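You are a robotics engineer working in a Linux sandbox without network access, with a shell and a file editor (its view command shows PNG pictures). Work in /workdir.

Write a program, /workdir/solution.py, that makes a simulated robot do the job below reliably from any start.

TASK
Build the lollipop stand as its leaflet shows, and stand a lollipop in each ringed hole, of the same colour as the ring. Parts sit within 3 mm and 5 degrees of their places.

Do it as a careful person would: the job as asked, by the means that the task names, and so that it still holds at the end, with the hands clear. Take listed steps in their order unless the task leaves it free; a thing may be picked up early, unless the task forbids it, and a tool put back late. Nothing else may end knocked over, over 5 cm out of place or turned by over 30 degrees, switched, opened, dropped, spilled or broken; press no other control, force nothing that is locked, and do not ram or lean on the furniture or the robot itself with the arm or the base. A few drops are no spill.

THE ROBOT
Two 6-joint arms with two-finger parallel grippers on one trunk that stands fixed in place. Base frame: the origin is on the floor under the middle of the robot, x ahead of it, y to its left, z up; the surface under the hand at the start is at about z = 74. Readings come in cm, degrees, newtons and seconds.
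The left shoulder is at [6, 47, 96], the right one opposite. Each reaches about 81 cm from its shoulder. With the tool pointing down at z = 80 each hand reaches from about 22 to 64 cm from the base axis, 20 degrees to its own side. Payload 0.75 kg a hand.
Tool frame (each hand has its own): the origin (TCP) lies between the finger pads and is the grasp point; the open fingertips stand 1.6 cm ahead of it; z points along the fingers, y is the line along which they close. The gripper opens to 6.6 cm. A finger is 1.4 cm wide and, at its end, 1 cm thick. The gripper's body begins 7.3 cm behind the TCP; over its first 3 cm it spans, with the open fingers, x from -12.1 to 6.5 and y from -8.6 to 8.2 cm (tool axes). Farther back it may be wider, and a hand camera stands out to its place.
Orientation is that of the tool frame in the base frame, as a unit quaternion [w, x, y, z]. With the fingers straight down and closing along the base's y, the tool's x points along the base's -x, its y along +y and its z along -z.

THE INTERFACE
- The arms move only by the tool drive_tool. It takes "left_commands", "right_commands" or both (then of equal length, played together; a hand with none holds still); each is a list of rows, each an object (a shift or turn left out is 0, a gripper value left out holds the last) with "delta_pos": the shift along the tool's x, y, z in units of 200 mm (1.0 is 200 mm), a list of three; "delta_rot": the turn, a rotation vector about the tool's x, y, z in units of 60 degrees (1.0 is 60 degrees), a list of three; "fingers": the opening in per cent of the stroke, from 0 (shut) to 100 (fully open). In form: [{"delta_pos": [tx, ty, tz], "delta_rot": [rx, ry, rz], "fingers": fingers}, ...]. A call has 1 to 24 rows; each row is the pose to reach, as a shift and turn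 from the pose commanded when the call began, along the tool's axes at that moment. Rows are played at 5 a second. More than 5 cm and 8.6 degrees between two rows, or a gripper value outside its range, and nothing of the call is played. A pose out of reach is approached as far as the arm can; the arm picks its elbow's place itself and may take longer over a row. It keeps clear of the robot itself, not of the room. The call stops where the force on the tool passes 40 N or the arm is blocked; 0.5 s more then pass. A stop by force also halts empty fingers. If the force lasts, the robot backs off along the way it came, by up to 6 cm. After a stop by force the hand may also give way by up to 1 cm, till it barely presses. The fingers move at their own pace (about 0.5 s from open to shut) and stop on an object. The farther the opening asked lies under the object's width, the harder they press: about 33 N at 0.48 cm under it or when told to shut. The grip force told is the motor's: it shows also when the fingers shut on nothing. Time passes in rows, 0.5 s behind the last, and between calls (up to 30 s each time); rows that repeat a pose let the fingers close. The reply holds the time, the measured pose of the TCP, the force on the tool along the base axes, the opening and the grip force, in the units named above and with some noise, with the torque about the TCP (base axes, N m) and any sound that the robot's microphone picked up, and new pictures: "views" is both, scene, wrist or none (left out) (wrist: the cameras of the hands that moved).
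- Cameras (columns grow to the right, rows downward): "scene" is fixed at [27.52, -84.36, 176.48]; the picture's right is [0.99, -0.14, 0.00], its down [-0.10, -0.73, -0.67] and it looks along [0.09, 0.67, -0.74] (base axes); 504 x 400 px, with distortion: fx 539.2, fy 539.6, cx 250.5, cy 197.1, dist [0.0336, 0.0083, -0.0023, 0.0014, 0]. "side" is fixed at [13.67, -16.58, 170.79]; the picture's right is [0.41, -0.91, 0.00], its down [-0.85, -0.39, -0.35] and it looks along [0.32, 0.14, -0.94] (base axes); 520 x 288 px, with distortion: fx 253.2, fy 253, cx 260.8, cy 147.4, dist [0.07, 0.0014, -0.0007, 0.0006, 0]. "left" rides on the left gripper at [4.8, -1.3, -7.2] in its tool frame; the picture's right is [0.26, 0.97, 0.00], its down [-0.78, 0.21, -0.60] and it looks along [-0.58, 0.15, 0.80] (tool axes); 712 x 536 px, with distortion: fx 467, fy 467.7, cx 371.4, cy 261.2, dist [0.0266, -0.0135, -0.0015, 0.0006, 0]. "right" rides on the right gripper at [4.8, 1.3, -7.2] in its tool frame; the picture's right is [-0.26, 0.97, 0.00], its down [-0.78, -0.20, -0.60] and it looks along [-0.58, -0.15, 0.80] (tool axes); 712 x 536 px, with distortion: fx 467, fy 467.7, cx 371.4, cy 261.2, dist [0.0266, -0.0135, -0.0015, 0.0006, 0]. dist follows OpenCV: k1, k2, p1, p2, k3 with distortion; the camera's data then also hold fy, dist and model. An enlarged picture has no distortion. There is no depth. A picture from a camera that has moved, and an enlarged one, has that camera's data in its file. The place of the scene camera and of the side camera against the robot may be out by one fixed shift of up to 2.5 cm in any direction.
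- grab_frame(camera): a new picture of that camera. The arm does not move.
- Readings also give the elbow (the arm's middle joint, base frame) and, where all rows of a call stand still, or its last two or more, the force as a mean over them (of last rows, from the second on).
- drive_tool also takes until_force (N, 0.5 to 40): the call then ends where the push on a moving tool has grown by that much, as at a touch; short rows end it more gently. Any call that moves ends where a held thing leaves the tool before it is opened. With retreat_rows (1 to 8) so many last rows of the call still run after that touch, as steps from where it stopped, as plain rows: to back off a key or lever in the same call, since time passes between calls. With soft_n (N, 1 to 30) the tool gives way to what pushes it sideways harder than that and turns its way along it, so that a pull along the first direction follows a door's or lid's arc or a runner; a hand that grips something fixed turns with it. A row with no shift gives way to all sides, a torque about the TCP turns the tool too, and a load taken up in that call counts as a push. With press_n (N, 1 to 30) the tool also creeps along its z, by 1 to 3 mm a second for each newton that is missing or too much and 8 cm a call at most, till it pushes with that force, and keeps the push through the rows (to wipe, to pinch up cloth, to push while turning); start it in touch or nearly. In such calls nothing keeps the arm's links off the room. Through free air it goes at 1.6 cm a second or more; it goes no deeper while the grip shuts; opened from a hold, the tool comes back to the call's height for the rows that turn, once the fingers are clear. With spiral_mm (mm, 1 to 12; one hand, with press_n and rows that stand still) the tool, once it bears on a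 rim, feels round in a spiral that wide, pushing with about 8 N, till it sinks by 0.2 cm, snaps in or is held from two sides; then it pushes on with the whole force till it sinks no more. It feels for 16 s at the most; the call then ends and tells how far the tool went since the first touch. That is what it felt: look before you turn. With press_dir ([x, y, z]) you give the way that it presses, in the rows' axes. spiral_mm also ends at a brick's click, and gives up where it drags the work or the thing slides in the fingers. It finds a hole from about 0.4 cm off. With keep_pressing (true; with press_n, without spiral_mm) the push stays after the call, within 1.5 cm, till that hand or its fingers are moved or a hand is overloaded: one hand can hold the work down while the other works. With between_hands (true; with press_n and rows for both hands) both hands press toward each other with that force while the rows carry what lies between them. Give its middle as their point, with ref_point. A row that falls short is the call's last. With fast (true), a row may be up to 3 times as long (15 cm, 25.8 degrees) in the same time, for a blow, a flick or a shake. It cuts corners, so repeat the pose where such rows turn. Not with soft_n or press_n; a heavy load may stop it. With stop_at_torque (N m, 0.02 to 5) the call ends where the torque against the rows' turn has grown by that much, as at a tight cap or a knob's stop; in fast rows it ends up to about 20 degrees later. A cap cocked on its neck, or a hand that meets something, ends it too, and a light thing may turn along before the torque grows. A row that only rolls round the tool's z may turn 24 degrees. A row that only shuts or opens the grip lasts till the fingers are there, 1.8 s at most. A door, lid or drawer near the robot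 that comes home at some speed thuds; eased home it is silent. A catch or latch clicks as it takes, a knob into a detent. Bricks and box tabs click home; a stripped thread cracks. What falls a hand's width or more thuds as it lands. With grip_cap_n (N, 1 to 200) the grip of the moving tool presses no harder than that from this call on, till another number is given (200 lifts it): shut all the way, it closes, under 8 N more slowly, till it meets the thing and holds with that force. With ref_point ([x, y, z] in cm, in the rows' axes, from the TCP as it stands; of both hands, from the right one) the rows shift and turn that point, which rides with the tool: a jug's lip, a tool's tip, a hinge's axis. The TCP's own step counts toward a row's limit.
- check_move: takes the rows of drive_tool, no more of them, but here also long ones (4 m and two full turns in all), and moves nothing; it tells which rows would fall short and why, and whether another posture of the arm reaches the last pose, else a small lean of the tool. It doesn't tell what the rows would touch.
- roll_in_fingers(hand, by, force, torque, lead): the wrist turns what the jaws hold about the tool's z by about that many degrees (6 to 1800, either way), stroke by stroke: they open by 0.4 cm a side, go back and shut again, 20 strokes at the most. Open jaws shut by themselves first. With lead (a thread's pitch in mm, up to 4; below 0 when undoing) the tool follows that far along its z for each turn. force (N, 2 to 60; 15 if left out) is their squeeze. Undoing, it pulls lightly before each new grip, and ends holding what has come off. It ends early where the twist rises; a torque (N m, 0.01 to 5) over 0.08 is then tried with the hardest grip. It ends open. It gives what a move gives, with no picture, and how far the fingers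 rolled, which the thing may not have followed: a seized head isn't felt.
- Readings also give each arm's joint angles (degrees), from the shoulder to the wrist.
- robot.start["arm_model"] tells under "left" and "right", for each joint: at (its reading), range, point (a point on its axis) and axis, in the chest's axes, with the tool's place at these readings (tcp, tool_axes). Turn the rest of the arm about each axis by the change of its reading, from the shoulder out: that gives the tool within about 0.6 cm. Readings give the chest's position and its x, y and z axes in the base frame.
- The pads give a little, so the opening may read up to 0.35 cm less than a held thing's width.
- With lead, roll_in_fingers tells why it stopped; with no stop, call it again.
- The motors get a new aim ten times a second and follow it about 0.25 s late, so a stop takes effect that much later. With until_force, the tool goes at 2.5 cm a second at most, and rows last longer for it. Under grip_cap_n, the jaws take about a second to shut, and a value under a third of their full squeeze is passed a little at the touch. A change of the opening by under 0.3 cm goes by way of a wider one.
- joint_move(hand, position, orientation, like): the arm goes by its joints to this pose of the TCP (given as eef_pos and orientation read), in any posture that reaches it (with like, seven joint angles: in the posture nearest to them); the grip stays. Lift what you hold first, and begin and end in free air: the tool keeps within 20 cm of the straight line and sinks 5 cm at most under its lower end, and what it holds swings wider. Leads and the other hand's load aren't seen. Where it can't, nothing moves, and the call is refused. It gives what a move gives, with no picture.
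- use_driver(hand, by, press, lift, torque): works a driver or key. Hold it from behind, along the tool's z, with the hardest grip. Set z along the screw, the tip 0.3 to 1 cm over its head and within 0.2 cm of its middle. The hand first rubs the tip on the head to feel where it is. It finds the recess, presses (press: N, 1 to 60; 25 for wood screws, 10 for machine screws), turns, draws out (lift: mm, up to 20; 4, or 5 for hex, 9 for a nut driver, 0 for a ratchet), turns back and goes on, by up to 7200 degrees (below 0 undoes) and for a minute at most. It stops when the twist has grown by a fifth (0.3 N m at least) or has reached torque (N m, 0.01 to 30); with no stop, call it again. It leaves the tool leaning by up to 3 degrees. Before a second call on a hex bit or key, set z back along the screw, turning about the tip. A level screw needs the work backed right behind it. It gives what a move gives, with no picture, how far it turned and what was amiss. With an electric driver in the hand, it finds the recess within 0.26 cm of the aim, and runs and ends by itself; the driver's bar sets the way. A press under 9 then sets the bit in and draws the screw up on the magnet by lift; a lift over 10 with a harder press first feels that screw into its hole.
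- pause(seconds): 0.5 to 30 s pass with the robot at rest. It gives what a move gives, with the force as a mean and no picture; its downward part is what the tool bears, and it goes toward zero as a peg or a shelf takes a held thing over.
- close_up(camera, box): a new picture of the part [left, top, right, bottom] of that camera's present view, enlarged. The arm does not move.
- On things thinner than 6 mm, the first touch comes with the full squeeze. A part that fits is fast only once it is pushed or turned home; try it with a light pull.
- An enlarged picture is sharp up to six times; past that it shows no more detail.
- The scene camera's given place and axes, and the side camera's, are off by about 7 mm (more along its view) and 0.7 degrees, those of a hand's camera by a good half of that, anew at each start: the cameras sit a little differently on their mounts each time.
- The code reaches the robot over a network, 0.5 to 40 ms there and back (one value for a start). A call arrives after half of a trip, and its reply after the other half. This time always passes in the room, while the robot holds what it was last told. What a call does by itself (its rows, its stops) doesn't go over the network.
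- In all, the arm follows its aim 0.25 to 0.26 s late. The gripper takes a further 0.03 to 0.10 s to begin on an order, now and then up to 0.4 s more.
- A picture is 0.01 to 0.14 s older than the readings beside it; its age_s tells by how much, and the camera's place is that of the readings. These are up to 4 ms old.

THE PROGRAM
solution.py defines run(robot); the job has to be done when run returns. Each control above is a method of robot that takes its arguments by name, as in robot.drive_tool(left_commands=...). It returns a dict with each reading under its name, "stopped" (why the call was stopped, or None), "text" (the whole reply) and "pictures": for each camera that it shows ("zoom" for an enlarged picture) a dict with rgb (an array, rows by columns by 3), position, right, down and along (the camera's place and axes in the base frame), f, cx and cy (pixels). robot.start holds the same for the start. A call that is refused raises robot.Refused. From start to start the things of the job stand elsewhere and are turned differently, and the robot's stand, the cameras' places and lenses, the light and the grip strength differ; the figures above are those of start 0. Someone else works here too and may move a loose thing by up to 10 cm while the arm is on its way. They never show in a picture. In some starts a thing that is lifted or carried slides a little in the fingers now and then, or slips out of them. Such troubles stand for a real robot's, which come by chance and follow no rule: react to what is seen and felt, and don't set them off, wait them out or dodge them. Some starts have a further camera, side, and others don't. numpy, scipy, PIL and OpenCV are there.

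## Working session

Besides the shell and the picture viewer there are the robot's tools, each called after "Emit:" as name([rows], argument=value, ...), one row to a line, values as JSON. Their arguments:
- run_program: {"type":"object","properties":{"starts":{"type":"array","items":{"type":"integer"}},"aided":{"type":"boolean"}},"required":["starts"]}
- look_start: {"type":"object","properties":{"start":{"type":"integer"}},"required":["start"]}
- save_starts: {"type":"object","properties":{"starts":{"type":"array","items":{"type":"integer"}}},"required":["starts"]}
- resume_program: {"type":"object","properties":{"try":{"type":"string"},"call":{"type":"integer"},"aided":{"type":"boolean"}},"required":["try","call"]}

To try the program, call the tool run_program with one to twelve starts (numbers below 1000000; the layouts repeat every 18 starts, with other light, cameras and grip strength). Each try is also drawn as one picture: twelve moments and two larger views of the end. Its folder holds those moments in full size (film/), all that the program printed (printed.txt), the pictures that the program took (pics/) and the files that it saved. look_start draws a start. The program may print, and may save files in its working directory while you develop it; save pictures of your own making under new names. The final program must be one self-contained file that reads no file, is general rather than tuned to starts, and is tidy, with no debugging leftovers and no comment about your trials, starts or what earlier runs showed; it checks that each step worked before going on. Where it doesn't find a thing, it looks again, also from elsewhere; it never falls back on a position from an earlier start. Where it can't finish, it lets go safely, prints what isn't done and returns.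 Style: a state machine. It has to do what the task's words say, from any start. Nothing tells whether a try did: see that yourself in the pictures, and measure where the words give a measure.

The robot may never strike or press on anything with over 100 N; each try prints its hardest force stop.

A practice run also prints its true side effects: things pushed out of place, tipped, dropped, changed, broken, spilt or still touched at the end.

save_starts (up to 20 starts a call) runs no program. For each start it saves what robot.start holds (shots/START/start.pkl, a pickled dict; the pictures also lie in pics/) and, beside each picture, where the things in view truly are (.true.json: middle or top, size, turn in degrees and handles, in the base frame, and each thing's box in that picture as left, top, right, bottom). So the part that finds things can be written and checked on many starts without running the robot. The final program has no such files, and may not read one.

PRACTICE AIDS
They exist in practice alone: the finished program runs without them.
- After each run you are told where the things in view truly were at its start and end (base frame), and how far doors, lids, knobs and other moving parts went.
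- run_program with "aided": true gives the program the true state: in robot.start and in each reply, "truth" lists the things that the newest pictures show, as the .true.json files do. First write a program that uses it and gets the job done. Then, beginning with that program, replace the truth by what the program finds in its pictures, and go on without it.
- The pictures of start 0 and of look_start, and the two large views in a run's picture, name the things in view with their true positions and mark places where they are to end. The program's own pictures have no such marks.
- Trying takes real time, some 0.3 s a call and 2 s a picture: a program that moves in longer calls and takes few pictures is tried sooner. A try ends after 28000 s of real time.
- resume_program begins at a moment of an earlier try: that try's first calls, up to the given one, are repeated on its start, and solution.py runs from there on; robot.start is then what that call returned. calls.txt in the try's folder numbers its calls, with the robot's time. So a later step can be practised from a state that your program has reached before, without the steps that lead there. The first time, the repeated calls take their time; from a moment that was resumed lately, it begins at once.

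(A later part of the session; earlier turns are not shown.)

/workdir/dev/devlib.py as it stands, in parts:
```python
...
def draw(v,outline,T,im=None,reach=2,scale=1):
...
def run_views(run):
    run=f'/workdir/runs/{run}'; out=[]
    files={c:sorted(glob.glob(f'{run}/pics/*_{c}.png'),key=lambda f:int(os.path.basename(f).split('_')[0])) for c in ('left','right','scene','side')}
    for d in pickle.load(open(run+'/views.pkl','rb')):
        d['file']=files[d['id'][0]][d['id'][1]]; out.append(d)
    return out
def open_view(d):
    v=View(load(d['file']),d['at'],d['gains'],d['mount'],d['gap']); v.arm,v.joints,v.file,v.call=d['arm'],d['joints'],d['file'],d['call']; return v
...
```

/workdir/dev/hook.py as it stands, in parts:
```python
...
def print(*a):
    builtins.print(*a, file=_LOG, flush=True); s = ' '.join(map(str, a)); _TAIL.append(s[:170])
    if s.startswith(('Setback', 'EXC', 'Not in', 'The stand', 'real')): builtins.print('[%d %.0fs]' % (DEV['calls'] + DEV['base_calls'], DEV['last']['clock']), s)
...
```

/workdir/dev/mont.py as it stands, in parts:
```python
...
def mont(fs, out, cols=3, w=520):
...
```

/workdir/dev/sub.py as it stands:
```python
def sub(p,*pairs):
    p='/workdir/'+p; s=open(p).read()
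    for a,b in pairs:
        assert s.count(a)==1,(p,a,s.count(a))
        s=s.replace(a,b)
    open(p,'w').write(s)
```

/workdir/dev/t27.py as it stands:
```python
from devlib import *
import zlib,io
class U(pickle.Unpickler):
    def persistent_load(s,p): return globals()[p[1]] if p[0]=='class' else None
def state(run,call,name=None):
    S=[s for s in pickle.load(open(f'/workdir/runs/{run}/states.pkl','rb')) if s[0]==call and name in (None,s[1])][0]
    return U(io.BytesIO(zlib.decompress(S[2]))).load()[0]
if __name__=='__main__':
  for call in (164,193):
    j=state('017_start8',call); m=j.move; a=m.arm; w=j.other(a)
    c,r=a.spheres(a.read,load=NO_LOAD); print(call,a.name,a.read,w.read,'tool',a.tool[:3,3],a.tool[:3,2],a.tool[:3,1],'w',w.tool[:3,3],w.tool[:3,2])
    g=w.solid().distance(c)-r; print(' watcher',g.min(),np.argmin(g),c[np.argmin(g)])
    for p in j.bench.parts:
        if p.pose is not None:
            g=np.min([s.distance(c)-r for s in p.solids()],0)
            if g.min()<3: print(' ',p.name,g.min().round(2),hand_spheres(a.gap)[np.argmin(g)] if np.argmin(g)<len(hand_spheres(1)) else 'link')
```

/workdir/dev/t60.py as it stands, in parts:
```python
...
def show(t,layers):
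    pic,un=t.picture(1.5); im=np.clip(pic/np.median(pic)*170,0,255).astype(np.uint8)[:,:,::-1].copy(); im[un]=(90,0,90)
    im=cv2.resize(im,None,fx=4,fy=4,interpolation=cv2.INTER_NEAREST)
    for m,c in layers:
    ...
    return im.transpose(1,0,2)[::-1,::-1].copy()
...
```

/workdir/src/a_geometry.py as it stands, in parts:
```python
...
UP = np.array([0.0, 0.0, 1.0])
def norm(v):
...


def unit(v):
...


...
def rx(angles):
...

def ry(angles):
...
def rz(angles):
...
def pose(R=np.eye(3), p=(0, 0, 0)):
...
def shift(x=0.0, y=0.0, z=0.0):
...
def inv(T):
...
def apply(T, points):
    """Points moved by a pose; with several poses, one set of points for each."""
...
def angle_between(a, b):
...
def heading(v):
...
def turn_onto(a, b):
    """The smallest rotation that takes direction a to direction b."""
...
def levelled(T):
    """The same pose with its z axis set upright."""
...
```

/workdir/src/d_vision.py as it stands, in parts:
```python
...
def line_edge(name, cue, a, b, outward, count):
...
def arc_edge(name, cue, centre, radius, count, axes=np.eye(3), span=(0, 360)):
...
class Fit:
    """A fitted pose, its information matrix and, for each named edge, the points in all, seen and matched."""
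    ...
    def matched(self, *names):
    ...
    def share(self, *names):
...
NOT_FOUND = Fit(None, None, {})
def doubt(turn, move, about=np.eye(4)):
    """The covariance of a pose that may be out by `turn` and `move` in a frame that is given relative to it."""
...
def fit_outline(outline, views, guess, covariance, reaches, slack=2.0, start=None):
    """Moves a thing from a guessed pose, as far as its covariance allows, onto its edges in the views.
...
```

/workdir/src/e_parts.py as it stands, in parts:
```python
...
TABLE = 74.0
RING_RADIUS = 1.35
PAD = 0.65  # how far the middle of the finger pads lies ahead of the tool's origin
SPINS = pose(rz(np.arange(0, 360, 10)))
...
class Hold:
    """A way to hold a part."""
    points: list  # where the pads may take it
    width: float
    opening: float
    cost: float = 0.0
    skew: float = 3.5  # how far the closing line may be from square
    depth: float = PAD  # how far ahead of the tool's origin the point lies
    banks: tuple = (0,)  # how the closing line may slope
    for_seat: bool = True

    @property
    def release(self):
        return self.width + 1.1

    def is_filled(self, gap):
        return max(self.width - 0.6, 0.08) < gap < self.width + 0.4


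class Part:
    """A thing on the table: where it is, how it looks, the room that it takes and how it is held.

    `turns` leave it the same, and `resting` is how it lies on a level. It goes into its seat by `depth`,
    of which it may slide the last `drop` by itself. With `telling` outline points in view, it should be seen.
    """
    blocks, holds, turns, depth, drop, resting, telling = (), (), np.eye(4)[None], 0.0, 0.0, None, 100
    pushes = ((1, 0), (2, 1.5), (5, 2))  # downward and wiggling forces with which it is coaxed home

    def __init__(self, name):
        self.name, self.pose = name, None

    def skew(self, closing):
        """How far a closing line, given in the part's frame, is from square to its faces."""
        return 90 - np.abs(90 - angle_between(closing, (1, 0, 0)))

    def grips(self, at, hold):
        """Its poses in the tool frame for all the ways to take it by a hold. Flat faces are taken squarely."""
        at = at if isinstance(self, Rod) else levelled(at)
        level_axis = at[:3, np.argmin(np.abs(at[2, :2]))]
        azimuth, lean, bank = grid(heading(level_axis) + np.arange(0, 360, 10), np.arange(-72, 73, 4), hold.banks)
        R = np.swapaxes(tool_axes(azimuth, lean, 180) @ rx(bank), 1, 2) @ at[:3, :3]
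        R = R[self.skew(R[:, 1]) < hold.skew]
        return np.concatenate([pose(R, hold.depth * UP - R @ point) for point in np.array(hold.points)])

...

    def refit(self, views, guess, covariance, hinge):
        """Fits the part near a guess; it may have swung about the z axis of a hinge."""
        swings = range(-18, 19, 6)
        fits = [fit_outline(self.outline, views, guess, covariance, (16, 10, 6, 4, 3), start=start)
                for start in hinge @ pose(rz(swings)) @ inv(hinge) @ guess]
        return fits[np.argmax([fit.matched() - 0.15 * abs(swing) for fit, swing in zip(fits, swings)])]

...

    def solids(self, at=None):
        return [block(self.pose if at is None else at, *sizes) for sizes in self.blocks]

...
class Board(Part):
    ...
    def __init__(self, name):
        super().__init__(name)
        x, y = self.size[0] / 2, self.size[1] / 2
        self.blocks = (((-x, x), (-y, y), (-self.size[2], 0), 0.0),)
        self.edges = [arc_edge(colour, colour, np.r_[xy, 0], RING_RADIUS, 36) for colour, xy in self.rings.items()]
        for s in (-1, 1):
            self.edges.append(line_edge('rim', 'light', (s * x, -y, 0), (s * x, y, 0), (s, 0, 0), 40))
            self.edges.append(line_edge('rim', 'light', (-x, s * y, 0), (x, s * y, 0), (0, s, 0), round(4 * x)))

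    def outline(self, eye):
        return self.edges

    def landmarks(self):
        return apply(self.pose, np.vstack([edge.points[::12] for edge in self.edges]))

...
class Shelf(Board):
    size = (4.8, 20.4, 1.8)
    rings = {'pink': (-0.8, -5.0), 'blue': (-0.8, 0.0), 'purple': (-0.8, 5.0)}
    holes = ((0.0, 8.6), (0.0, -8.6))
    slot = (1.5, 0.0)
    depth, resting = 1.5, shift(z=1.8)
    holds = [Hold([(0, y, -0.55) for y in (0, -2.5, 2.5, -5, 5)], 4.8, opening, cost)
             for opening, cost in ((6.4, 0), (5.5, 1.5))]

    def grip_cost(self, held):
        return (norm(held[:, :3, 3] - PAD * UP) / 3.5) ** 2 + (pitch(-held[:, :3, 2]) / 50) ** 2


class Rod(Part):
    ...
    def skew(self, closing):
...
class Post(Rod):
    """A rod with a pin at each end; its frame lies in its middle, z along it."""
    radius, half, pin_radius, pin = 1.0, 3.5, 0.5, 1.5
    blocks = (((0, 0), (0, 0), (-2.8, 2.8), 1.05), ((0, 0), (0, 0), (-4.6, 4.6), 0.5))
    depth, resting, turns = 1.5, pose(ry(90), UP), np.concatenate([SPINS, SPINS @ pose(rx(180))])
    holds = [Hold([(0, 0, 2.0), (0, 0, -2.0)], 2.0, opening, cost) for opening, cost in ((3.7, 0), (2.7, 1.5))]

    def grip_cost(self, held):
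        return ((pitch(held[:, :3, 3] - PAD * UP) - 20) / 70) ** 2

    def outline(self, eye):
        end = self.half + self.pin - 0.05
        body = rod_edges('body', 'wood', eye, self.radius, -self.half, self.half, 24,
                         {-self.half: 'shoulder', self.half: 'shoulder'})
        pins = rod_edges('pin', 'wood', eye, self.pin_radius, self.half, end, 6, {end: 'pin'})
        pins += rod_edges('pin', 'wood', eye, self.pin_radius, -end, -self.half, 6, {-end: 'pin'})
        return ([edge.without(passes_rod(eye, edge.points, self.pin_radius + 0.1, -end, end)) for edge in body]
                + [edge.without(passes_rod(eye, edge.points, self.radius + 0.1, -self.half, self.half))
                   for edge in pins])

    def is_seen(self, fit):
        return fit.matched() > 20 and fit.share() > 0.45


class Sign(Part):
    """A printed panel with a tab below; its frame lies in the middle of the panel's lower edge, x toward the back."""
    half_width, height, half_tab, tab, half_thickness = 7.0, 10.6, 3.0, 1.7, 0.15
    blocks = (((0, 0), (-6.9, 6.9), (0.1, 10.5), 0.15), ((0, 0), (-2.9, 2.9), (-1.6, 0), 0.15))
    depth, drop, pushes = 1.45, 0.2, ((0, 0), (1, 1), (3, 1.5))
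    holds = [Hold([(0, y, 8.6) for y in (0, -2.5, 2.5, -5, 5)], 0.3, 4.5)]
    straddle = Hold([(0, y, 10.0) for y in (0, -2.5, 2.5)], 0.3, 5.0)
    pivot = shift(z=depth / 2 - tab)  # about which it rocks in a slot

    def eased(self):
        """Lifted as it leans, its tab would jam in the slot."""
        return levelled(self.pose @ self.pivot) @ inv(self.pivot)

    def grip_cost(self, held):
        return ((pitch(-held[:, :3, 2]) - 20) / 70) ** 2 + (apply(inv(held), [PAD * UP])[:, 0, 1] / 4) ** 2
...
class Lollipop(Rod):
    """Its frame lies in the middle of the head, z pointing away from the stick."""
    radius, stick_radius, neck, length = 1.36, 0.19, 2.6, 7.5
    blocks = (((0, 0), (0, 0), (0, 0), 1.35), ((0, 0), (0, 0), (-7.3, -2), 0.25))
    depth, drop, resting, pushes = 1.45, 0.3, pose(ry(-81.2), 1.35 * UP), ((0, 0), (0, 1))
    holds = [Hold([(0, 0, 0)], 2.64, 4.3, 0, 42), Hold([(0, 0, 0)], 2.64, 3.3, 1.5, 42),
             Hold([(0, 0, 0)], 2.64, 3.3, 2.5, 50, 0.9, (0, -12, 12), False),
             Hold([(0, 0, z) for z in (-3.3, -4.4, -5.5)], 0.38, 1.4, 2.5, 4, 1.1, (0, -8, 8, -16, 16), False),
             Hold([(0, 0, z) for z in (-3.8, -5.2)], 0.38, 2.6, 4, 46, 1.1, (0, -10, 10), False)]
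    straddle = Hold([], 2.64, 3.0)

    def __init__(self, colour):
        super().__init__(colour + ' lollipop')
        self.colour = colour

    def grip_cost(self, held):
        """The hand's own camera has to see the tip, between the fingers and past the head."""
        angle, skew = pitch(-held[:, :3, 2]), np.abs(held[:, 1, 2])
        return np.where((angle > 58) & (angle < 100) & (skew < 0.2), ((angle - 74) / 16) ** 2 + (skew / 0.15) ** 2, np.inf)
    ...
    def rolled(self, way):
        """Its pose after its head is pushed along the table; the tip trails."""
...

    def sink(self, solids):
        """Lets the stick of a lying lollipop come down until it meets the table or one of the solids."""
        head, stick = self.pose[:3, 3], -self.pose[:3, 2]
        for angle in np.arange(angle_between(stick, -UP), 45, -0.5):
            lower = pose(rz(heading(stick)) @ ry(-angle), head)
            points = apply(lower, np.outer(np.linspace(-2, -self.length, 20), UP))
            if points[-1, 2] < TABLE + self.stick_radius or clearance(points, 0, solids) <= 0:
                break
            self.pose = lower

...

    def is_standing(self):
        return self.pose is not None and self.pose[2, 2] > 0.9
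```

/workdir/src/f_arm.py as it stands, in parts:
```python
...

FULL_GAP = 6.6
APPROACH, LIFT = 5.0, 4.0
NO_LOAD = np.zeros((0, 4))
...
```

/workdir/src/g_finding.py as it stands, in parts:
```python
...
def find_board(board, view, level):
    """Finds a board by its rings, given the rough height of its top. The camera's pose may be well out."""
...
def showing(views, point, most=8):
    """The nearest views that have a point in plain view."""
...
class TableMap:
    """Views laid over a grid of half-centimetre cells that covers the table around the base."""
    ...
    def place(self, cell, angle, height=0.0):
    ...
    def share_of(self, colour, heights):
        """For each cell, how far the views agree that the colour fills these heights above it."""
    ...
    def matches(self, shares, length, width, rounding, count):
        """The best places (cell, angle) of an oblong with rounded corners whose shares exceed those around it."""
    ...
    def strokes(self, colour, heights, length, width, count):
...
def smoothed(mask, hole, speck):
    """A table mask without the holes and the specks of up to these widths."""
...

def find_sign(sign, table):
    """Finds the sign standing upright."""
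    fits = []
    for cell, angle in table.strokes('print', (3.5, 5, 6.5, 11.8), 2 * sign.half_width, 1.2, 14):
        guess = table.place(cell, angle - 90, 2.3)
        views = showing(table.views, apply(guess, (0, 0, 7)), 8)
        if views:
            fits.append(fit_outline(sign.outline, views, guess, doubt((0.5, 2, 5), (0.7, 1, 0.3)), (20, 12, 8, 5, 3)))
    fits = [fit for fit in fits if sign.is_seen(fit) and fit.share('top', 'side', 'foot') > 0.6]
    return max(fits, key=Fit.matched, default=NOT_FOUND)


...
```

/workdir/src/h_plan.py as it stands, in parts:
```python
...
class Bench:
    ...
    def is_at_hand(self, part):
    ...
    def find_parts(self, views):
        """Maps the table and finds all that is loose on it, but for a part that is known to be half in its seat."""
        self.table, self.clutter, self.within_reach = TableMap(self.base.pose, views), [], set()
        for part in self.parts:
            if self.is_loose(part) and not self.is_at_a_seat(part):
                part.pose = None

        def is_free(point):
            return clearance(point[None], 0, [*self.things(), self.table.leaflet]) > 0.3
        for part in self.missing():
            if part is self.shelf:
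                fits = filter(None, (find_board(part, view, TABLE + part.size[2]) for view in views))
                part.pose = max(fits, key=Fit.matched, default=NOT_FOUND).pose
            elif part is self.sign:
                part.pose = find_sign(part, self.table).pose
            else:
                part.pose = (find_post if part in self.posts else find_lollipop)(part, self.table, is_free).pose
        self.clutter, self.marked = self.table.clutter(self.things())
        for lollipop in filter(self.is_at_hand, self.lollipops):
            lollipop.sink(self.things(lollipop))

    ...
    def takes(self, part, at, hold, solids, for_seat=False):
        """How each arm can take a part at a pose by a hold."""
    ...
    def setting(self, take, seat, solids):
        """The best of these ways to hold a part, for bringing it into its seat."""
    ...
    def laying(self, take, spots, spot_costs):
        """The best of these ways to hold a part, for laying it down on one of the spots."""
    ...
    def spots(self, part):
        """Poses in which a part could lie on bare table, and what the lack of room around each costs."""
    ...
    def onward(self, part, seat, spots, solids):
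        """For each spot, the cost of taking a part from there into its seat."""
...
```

View /workdir/v/m.png

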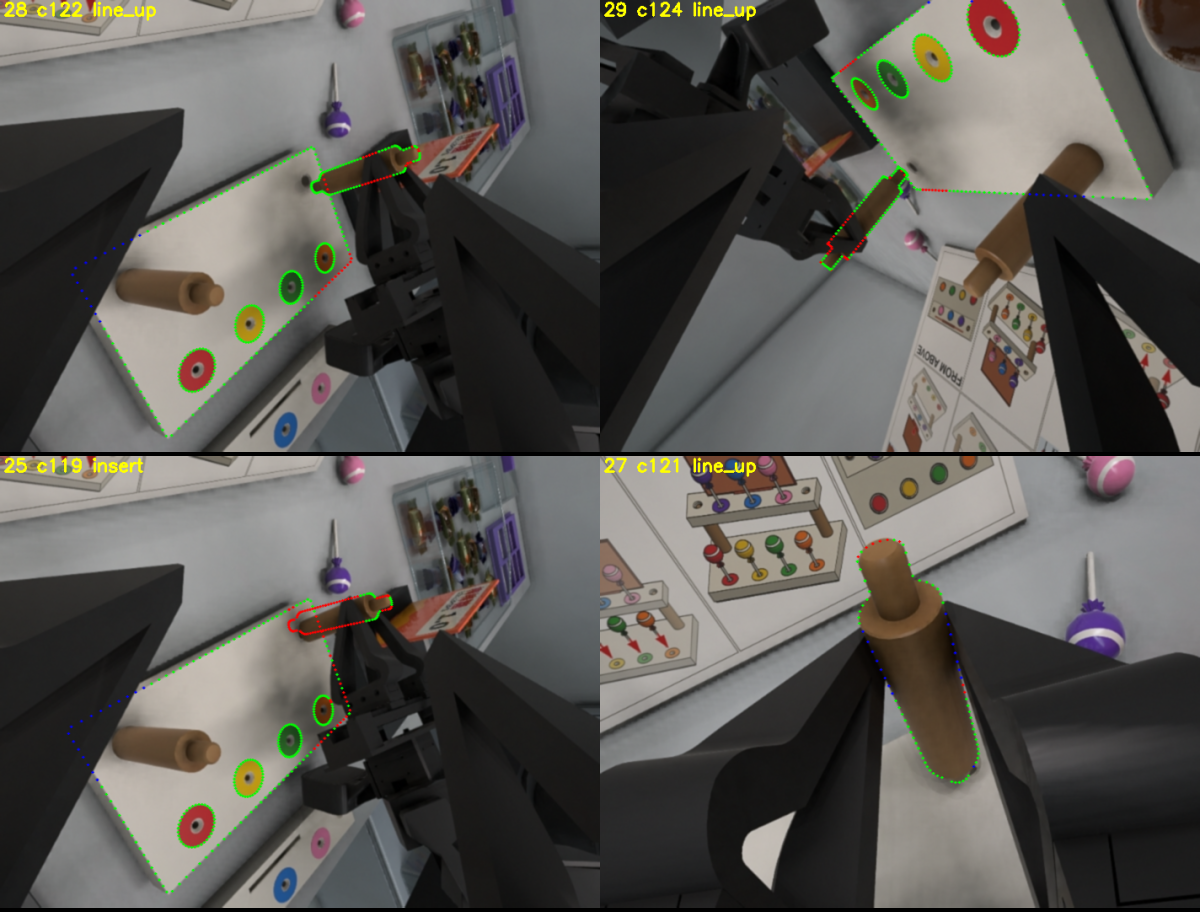

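```bash
cd /workdir; cp -r src dev/src_047; cd dev; cat > t71.py <<'E'
from t27 import *
for run,call in (('047_start0',100),('047_start17',144),('047_start3',121)):
    j=state(run,call,'choose'); b=j.bench
    p=[p for p in b.posts if b.is_at_hand(p)][0]; seat=[s for s in b.seats if s.part is None][0]
    print(run,p.pose[:3,3],p.pose[:3,2])
    for hold in [*p.holds,Hold([(0,0,z) for z in (2,-2)],2.0,3.2,1,3.5,1.05),Hold([(0,0,z) for z in (0,1.5,-1.5,3,-3)],2.0,2.9,1,3.5,1.15)]:
        T=list(b.takes(p,p.pose,hold,b.solids(p))); T2=list(b.takes(p,p.pose,hold,b.solids(p),True))
        print('  ',hold.opening,hold.depth,[(t.arm.name,len(t.costs),t.costs.min().round(1)) for t in T],[round(b.setting(t,seat,b.solids(p)).cost,1) for t in T2],[round(b.laying(t,*b.spots(p)).cost,1) for t in T])
    sp,c=b.spots(p); o=b.onward(p,seat,sp,b.solids(p)); print('  spots',len(sp),np.isfinite(o).sum(),o.min())
E
python3 t71.py; sed -n 1,132p ../src/a_geometry.py | grep -A3 "^def " | grep -v "^--" | head -90
```

```text
047_start0 [ 45.59 -11.31  77.58] [-0.95  0.32 -0.  ]
   3.7 0.65 [] [] []
   2.7 0.65 [] [] []
   3.2 1.05 [('right', 76, np.float64(1.8)), ('left', 11, np.float64(5.0))] [np.float64(2.9), np.float64(6.5)] [np.float64(7.0), np.float64(10.7)]
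   2.9 1.15 [('right', 197, np.float64(1.7)), ('left', 24, np.float64(4.4))] [np.float64(2.5), np.float64(5.9)] [np.float64(6.9), np.float64(9.8)]
  spots 400 112 1.2224701749985556
047_start17 [ 49.34 -26.65  77.13] [ 0.17  0.98 -0.  ]
   3.7 0.65 [] [] []
   2.7 0.65 [] [] []
   3.2 1.05 [] [] []
   2.9 1.15 [] [] []
  spots 798 4 1.9868769287100596
047_start3 [ 39.26 -25.05  75.07] [ 0.29  0.96 -0.01]
   3.7 0.65 [] [] []
   2.7 0.65 [] [] []
   3.2 1.05 [] [] []
   2.9 1.15 [] [] []
  spots 562 38 1.9603810419100403
def norm(v):
    return np.linalg.norm(v, axis=-1)


def unit(v):
    v = np.asarray(v, float)
    return v / np.maximum(norm(v), 1e-12)[..., None]

def rot(vector):
    """Rotation matrix of a rotation vector."""
    return cv2.Rodrigues(np.radians(np.asarray(vector, float)))[0]

def rotvec(R):
    return np.degrees(Rotation.from_matrix(R).as_rotvec())


def about_axis(axis, angles):
    """Rotations about a coordinate axis, for one angle or an array of them."""
    angles = np.radians(angles)
    i, j = (axis + 1) % 3, (axis + 2) % 3
def rx(angles):
    return about_axis(0, angles)


def ry(angles):
    return about_axis(1, angles)


def rz(angles):
    return about_axis(2, angles)


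def pose(R=np.eye(3), p=(0, 0, 0)):
    T = np.zeros(np.broadcast_shapes(np.shape(R)[:-2], np.shape(p)[:-1]) + (4, 4))
    T[..., :3, :3], T[..., :3, 3], T[..., 3, 3] = R, p, 1
    return T
def shift(x=0.0, y=0.0, z=0.0):
    return pose(p=(x, y, z))


def inv(T):
    R = np.swapaxes(T[..., :3, :3], -1, -2)
    return pose(R, -(R @ T[..., :3, 3:])[..., 0])

def apply(T, points):
    """Points moved by a pose; with several poses, one set of points for each."""
    offset = T[:3, 3] if T.ndim == 2 else T[..., None, :3, 3]
    return np.asarray(points, float) @ np.swapaxes(T[..., :3, :3], -1, -2) + offset
def from_twist(x):
    return pose(rot(x[:3]), x[3:6])


def to_twist(T):
    return np.concatenate([rotvec(T[..., :3, :3]), T[..., :3, 3]], -1)


def angle_between(a, b):
    return np.degrees(np.arccos(np.clip(np.sum(unit(a) * unit(b), -1), -1, 1)))


def wrap(angle):
    return (angle + 180) % 360 - 180


def heading(v):
    v = np.asarray(v)
    return np.degrees(np.arctan2(v[..., 1], v[..., 0]))

def turn_onto(a, b):
    """The smallest rotation that takes direction a to direction b."""
    axis = np.cross(a, b)
    if norm(axis) < 1e-9:
def levelled(T):
    """The same pose with its z axis set upright."""
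    return pose(turn_onto(T[:3, 2], UP) @ T[:3, :3], T[:3, 3])

def blend(A, B, t):
    R = A[:3, :3] @ rot(t * rotvec(A[:3, :3].T @ B[:3, :3]))
    return pose(R, A[:3, 3] + t * (B[:3, 3] - A[:3, 3]))

def grid(*ranges):
    """Every combination of the values, as one flat array for each range."""
    return [values.ravel() for values in np.meshgrid(*ranges, indexing='ij')]

def tool_axes(azimuth, lean, roll=0.0):
    """Fingers leaning from straight down toward the azimuth; roll 0 has the camera underneath."""
    return rz(azimuth) @ ry(180 - np.asarray(lean)) @ rz(roll)
```

```bash
cd /workdir/dev; cat > t71.py <<'E'
from t27 import *
for run,call in (('047_start0',100),('047_start17',144),('047_start3',121)):
    j=state(run,call,'choose'); b=j.bench
    p=[p for p in b.posts if b.is_at_hand(p)][0]; seat=[s for s in b.seats if s.part is None][0]
    print(run,p.pose[:3,3],p.pose[:3,2])
    for hold in [Hold([(0,0,z) for z in (0,2.8,-2.8)],2.0,2.9,1,8,1.2,(0,-12,12,-24,24)),Hold([(0,0,z) for z in (4.5,-4.5)],1.0,1.9,1,8,1.2,(0,-12,12,-24,24,-36,36))]:
        t0=time.time(); T=list(b.takes(p,p.pose,hold,b.solids(p)))
        print('  ',hold.opening,hold.depth,[(t.arm.name,len(t.costs),t.costs.min().round(1)) for t in T],[round(b.laying(t,*b.spots(p)).cost,1) for t in T],time.time()-t0)
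        for t in T:
            h=t.helds[np.argmin(t.costs)]; print('      ',(p.pose@inv(h))[:3,2],(p.pose@inv(h))[:3,1],h[:3,3])
j=state('047_start4',204,'choose'); b=j.bench; p=b.shelf; print(apply(inv(b.base.pose),p.pose[:3,3]))
for y in (7.5,8.5,9.3,9.8):
    T=list(b.takes(p,p.pose,Hold([(0,s*y,-0.55) for s in (1,-1)],4.8,5.6),b.solids(p))); print(y,[(t.arm.name,len(t.costs),t.costs.min().round(1)) for t in T])
E
python3 t71.py
```

```text
047_start0 [ 45.59 -11.31  77.58] [-0.95  0.32 -0.  ]
   2.9 1.2 [('right', 128, np.float64(1.7)), ('left', 14, np.float64(4.3))] [np.float64(6.9), np.float64(9.7)] 0.37855958938598633
       [ 0. -0. -1.] [-0.32 -0.95  0.  ] [ 2.8  -0.    1.19]
       [ 0.66 -0.22 -0.72] [-0.32 -0.95  0.  ] [ 2.02 -0.    3.14]
   1.9 1.2 [('right', 233, np.float64(1.6)), ('left', 40, np.float64(3.8))] [np.float64(6.7), np.float64(9.1)] 0.41185927391052246
       [ 0. -0. -1.] [-0.32 -0.95  0.  ] [ 4.5  -0.    1.18]
       [ 0.61 -0.21 -0.77] [-0.32 -0.95  0.  ] [ 3.46 -0.    4.08]
047_start17 [ 49.34 -26.65  77.13] [ 0.17  0.98 -0.  ]
   2.9 1.2 [('right', 3, np.float64(3.3))] [np.float64(9.4)] 0.18950891494750977
       [ 0.1  -0.6  -0.79] [ 0.98 -0.05  0.17] [-2.27 -0.34  2.8 ]
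   1.9 1.2 [('right', 107, np.float64(2.0))] [np.float64(7.6)] 0.2680327892303467
       [ 0.4  -0.07 -0.91] [-0.9   0.16 -0.41] [ 4.5  -0.01  1.18]
047_start3 [ 39.26 -25.05  75.07] [ 0.29  0.96 -0.01]
   2.9 1.2 [] [] 0.01168370246887207
   1.9 1.2 [] [] 0.011822700500488281
[-8.98  1.68 -1.05]
7.5 []
8.5 []
9.3 []
9.8 []
```

```bash
cd /workdir/dev; grep -n "levelled" ../src/*.py | cut -c1-140; PYTHONPATH=. python3 - <<'E'
from sub import sub
sub('src/a_geometry.py', ('''    """The same pose with its z axis set upright."""
    return pose(turn_onto(T[:3, 2], UP) @ T[:3, :3], T[:3, 3])
''','''    """The same pose with its steepest axis set plumb."""
    axis = T[:3, np.argmax(np.abs(T[2, :3]))]
    return pose(turn_onto(axis * np.sign(axis[2]), UP) @ T[:3, :3], T[:3, 3])
'''))
sub('src/e_parts.py',
('''    for_seat: bool = True

''','''    for_seat: bool = True
    across: tuple = (1, 0, 0)  # the closing line on a part with flat faces

'''),
('''    pushes = ((1, 0), (2, 1.5), (5, 2))  # downward and wiggling forces with which it is coaxed home
''','''    pushes = ((1, 0), (2, 1.5), (5, 2))  # downward and wiggling forces with which it is coaxed home
    ends, nudging = (), Hold([], 0.0, 0.0)  # where it may be nudged, and with what opening
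'''),
('''    def skew(self, closing):
        """How far a closing line, given in the part's frame, is from square to its faces."""
        return 90 - np.abs(90 - angle_between(closing, (1, 0, 0)))
''','''    def skew(self, closing, hold):
        """How far a closing line, given in the part's frame, is from square to its faces."""
        return 90 - np.abs(90 - angle_between(closing, hold.across))
'''),
('self.skew(R[:, 1]) < hold.skew','self.skew(R[:, 1], hold) < hold.skew'),
('''    def skew(self, closing):
        return np.abs(90''','''    def skew(self, closing, hold):
        return np.abs(90'''),
('''    def refit(self, views, guess, covariance, hinge):
        """Fits the part near a guess;''','''    def nudges(self):
        """The ways to push it aside as it lies: the fingertips' start, heading and sweep, and where it gets to."""
        for end, slant, sweep in itertools.product(self.ends, (0, 25, -25), (3.5, 5.5, 8)):
            end, inward = apply(self.pose, end), -self.pose[:3, :3] @ end
            if abs(unit(inward)[2]) < 0.3:
                way, travel = rz(heading(inward) + slant)[:, 0], sweep - 0.7
                turn = rz(-slant * travel / (2 * norm(inward)))
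                goal = pose(turn, end + travel * way - turn @ end) @ self.pose
                yield end - 1.8 * way - UP, heading(way), sweep, goal

    def refit(self, views, guess, covariance, hinge):
        """Fits the part near a guess;'''),
('''        self.edges = [arc_edge(colour, colour, np.r_[xy, 0], RING_RADIUS, 36) for colour, xy in self.rings.items()]
        for s in (-1, 1):
            self.edges.append(line_edge('rim', 'light', (s * x, -y, 0), (s * x, y, 0), (s, 0, 0), 40))
            self.edges.append(line_edge('rim', 'light', (-x, s * y, 0), (x, s * y, 0), (0, s, 0), round(4 * x)))
''','''        self.edges = [arc_edge(colour, colour, np.r_[xy, 0], RING_RADIUS, 36) for colour, xy in self.rings.items()]
        self.edges += self.rim(0)

    def rim(self, z):
        x, y, edges = self.size[0] / 2, self.size[1] / 2, []
        for s in (-1, 1):
            edges.append(line_edge('rim', 'light', (s * x, -y, z), (s * x, y, z), (s, 0, 0), 40))
            edges.append(line_edge('rim', 'light', (-x, s * y, z), (x, s * y, z), (0, s, 0), round(4 * x)))
        return edges
'''),
('''    depth, resting = 1.5, shift(z=1.8)
    holds = [Hold([(0, y, -0.55) for y in (0, -2.5, 2.5, -5, 5)], 4.8, opening, cost)
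             for opening, cost in ((6.4, 0), (5.5, 1.5))]

''','''    depth, resting, ends = 1.5, shift(z=1.8), ((0, 10.2, -0.9), (0, -10.2, -0.9))
    holds = [Hold([(0, y, -0.55) for y in (0, -2.5, 2.5, -5, 5)], 4.8, opening, cost)
             for opening, cost in ((6.4, 0), (5.5, 1.5))]
    holds += [Hold([(0, y, -0.9) for y in ys], 4.8, 5.8, cost, depth=1.1, for_seat=False)
              for ys, cost in (((0, -3, 3, -6, 6), 2), ((-7.5, 7.5, -9, 9), 4))]

    def outline(self, eye):
        z = -self.size[2]
        if eye[2] > z / 2:
            return self.edges
        return self.rim(z) + [arc_edge('hole', 'light', np.r_[xy, z], -0.55, 16) for xy in self.holes]

    def is_seen(self, fit):
        return super().is_seen(fit) or fit.matched('hole') > 10 and fit.share('rim') > 0.5

    def refit(self, views, guess, covariance, hinge):
        """Its underside does not tell one end from the other, so it may prove to be the other way round."""
        fit, turned = (Part.refit(self, views, at, covariance, hinge) for at in (guess, guess @ pose(rz(180))))
        return turned if turned.matched(*self.rings) > fit.matched(*self.rings) + 20 else fit

'''),
('''    holds = [Hold([(0, 0, 2.0), (0, 0, -2.0)], 2.0, opening, cost) for opening, cost in ((3.7, 0), (2.7, 1.5))]
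''','''    ends = ((0, 0, 5), (0, 0, -5))
    holds = [Hold([(0, 0, 2.0), (0, 0, -2.0)], 2.0, opening, cost) for opening, cost in ((3.7, 0), (2.7, 1.5))]
    holds += [Hold([(0, 0, z) for z in (0, 2.5, -2.5)], 2.0, 3.0, 2.5, depth=1.15, banks=(0, -12, 12), for_seat=False),
              Hold([(0, 0, 4.4), (0, 0, -4.4)], 1.0, 1.9, 4, depth=1.2, banks=(0, -12, 12, -24, 24), for_seat=False)]
'''),
('''    holds = [Hold([(0, y, 8.6) for y in (0, -2.5, 2.5, -5, 5)], 0.3, 4.5)]
''','''    holds = [Hold([(0, y, 8.6) for y in (0, -2.5, 2.5, -5, 5)], 0.3, 4.5),
             Hold([(0, 0, -1.1)], 6.0, FULL_GAP, depth=1.3, for_seat=False, across=(0, 1, 0))]
'''),
('''        return levelled(self.pose @ self.pivot) @ inv(self.pivot)
''','''        return levelled(self.pose @ self.pivot) @ inv(self.pivot) if self.is_standing() else self.pose
'''),
('''    straddle = Hold([], 2.64, 3.0)
''','''    nudging = Hold([], 2.64, 3.0)
'''),
('''    def sink(self, solids):
''','''    def nudges(self):
        """The open fingertips straddle the head and roll it."""
        for azimuth, sweep in itertools.product(range(0, 360, 15), (1.5, 2.3, 3.5)):
            yield self.pose[:3, 3], azimuth, sweep, self.rolled((sweep - 0.5) * rz(azimuth)[:, 0])

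    def sink(self, solids):
'''),
('''
    def is_standing(self):
        return self.pose is not None and self.pose[2, 2] > 0.9
''',''),
('''    def solids(self, at=None):
''','''    def is_standing(self):
        return self.pose is not None and self.pose[2, 2] > 0.9

    def solids(self, at=None):
'''),
('''PAD = 0.65  #''','''FULL_GAP = 6.6
PAD = 0.65  #'''))
sub('src/f_arm.py',('FULL_GAP = 6.6\n',''))
E
cat t60.py
```

```text
../src/a_geometry.py:115:def levelled(T):
../src/e_parts.py:78:        at = at if isinstance(self, Rod) else levelled(at)
../src/e_parts.py:205:        return levelled(self.pose @ self.pivot) @ inv(self.pivot)
../src/k_job.py:150:                self.base.pose = levelled(fit.pose)
from t27 import *
def table_of(run):
    S=pickle.load(open(f'/workdir/runs/{run}/states.pkl','rb')); c=[s[0] for s in S if s[1]=='choose'][0]
    j=state(run,c,'choose'); V=[open_view(d) for d in run_views(run) if 0<d['call']<=c]
    return j,TableMap(j.base.pose,V),V
def show(t,layers):
    pic,un=t.picture(1.5); im=np.clip(pic/np.median(pic)*170,0,255).astype(np.uint8)[:,:,::-1].copy(); im[un]=(90,0,90)
    im=cv2.resize(im,None,fx=4,fy=4,interpolation=cv2.INTER_NEAREST)
    for m,c in layers:
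        cs=cv2.findContours(cv2.resize(np.uint8(m),None,fx=4,fy=4,interpolation=cv2.INTER_NEAREST),cv2.RETR_LIST,cv2.CHAIN_APPROX_NONE)[0]; cv2.drawContours(im,cs,-1,c,1)
    return im.transpose(1,0,2)[::-1,::-1].copy()
if __name__=='__main__':
    ims=[]
    for run in sys.argv[1:]:
        j,t,V=table_of(run); b=j.bench; b.clutter=[]; cl,marked=t.clutter(b.things())
        ims.append(show(t,[(marked.gaps<=0,(0,255,0)),(cl[-2].gaps<=0,(0,0,255)),(clearance(t.points[...,None,:],0,cl[2:-2])<=0.01,(255,255,0))])); cv2.putText(ims[-1],run,(4,16),0,0.55,(0,255,255),1)
    while len(ims)%2: ims.append(ims[0]*0)
    cv2.imwrite('/workdir/v/m.png',np.vstack([np.hstack(ims[i:i+2]) for i in range(0,len(ims),2)]))
```

```bash
cd /workdir/dev; PYTHONPATH=. python3 - <<'E'
from sub import sub
sub('src/g_finding.py',
('''def find_sign(sign, table):
    """Finds the sign standing upright."""
    fits = []
    for cell, angle in table.strokes('print', (3.5, 5, 6.5, 11.8), 2 * sign.half_width, 1.2, 14):
        guess = table.place(cell, angle - 90, 2.3)
        views = showing(table.views, apply(guess, (0, 0, 7)), 8)
        if views:
            fits.append(fit_outline(sign.outline, views, guess, doubt((0.5, 2, 5), (0.7, 1, 0.3)), (20, 12, 8, 5, 3)))
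    fits = [fit for fit in fits if sign.is_seen(fit) and fit.share('top', 'side', 'foot') > 0.6]
    return max(fits, key=Fit.matched, default=NOT_FOUND)
''','''def find_fallen(part, table, middles, centre):
    """Fits to a flat part that may lie aslant, with its centre near each of some level poses."""
    tilts = pose(rx([0, 15, -15, 0, 0]) @ ry([0, 0, 0, 15, -15]))
    for middle in middles:
        views, guess = showing(table.views, middle[:3, 3], 5), middle @ inv(centre)
        for start in middle @ tilts @ inv(centre) if views else ():
            yield fit_outline(part.outline, views, guess, doubt(15, 2, centre), (30, 24, 16, 12, 8, 5, 3), start=start)


def find_shelf(shelf, table):
    """Finds the shelf by its rings or, if it lies face down, as a light oblong with two holes."""
    depth, length, height = shelf.size
    fits = list(filter(None, (find_board(shelf, view, TABLE + height) for view in table.views)))
    if not fits:
        lightness = np.clip((table.level - 0.9) / 0.4, 0, 1) * ~table.coloured
        middles = [table.place(cell, angle - 90, height) for cell, angle in table.matches(lightness, length, depth, 0, 5)]
        fits = filter(shelf.is_seen, find_fallen(shelf, table, middles, pose(ry(180), -height * UP)))
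    return max(fits, key=Fit.matched, default=NOT_FOUND)


def find_sign(sign, table):
    """Finds the sign standing upright or, failing that, lying down."""
    def standing():
        for cell, angle in table.strokes('print', (3.5, 5, 6.5, 11.8), 2 * sign.half_width, 1.2, 14):
            guess = table.place(cell, angle - 90, 2.3)
            views = showing(table.views, apply(guess, (0, 0, 7)), 8)
            if views:
                yield fit_outline(sign.outline, views, guess, doubt((0.5, 2, 5), (0.7, 1, 0.3)), (20, 12, 8, 5, 3))

    def lying():
        for height in (0.3, 2.5):
            shares = smoothed(table.share_of('print', (height,)) > 0.5, 6, 4)
            middles = [table.place(cell, angle + turn, height) for turn in (90, -90)
                       for cell, angle in table.matches(np.float32(shares), 2 * sign.half_width, sign.height, 0, 2)]
            yield from find_fallen(sign, table, middles, pose(ry(-90), sign.height / 2 * UP))

    for fits in standing(), lying():
        fits = [fit for fit in fits if sign.is_seen(fit) and fit.share('top', 'side', 'foot') > 0.6]
        if fits:
            return max(fits, key=Fit.matched)
    return NOT_FOUND
'''))
sub('src/h_plan.py',
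('''            if part is self.shelf:
                fits = filter(None, (find_board(part, view, TABLE + part.size[2]) for view in views))
                part.pose = max(fits, key=Fit.matched, default=NOT_FOUND).pose
            elif part is self.sign:
                part.pose = find_sign(part, self.table).pose
''','''            if part in (self.shelf, self.sign):
                part.pose = (find_shelf if part is self.shelf else find_sign)(part, self.table).pose
'''))
E
cat > t72.py <<'E'
from t60 import *
ims=[]
for a in sys.argv[1:]:
    run,c0,c1,name=a.split(':'); c0,c1=int(c0),int(c1)
    j=state(run,c1,'find_parts'); b=j.bench; V=[open_view(d) for d in run_views(run) if c0<d['call']<=c1]
    t=TableMap(b.base.pose,V); p=getattr(b,name); t0=time.time()
    f=(find_shelf if name=='shelf' else find_sign)(p,t); print(a,len(V),'%.1fs'%(time.time()-t0),None if f.pose is None else (f.pose[:3,3],f.pose[:3,0],f.pose[:3,2]),{str(k):v[1:] for k,v in f.counts.items()})
    ims.append(show(t,[]))
    if f.pose is not None:
        v=showing(V,apply(f.pose,(0,0,3*(name=='sign'))),1)[0]; ims.append(draw(v,p.outline,f.pose))
mont(ims,'/workdir/v/m.png',2,600)
E
grep "find_parts\|recover" ../runs/047_start7/log.txt | sed -n '3,9p'; grep "find_parts\|recover" ../runs/047_start8/log.txt | tail -4; rm -f ../v/m.png; python3 t72.py 047_start7:129:146:shelf 047_start8:234:249:sign 2>&1 | tail
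```

```text
[97 262s] find_parts 
[127 364s] recover 
[148 411s] find_parts 
[159 461s] find_parts 
[171 512s] find_parts 
[171 512s] recover 
[189 573s] find_parts 
[232 630s] recover 
[252 681s] find_parts 
[264 720s] find_parts 
[274 756s] find_parts 
Traceback (most recent call last):
  File "/workdir/dev/t72.py", line 5, in <module>
    j=state(run,c1,'find_parts'); b=j.bench; V=[open_view(d) for d in run_views(run) if c0<d['call']<=c1]
  File "/workdir/dev/t27.py", line 6, in state
    S=[s for s in pickle.load(open(f'/workdir/runs/{run}/states.pkl','rb')) if s[0]==call and name in (None,s[1])][0]
      ~~~~~~~~~~~~~~~~~~~~~~~~~~~~~~~~~~~~~~~~~~~~~~~~~~~~~~~~~~~~~~~~~~~~~~~~~~~~~~~~~~~~~~~~~~~~~~~~~~~~~~~~~~~~^^^
IndexError: list index out of range
```

```bash
cd /workdir/dev; rm -f ../v/m.png; python3 t72.py 047_start7:129:148:shelf 047_start8:234:252:sign 2>&1 | tail
```

```text
047_start7:129:148:shelf 18 1.7s (array([ 32.15, -14.25,  73.97]), array([-0.14, -0.99,  0.01]), array([ 0.  , -0.01, -1.  ])) {'hole': array([64., 62.]), 'rim': array([210., 210.])}
047_start8:234:252:sign 17 6.0s None {}
```

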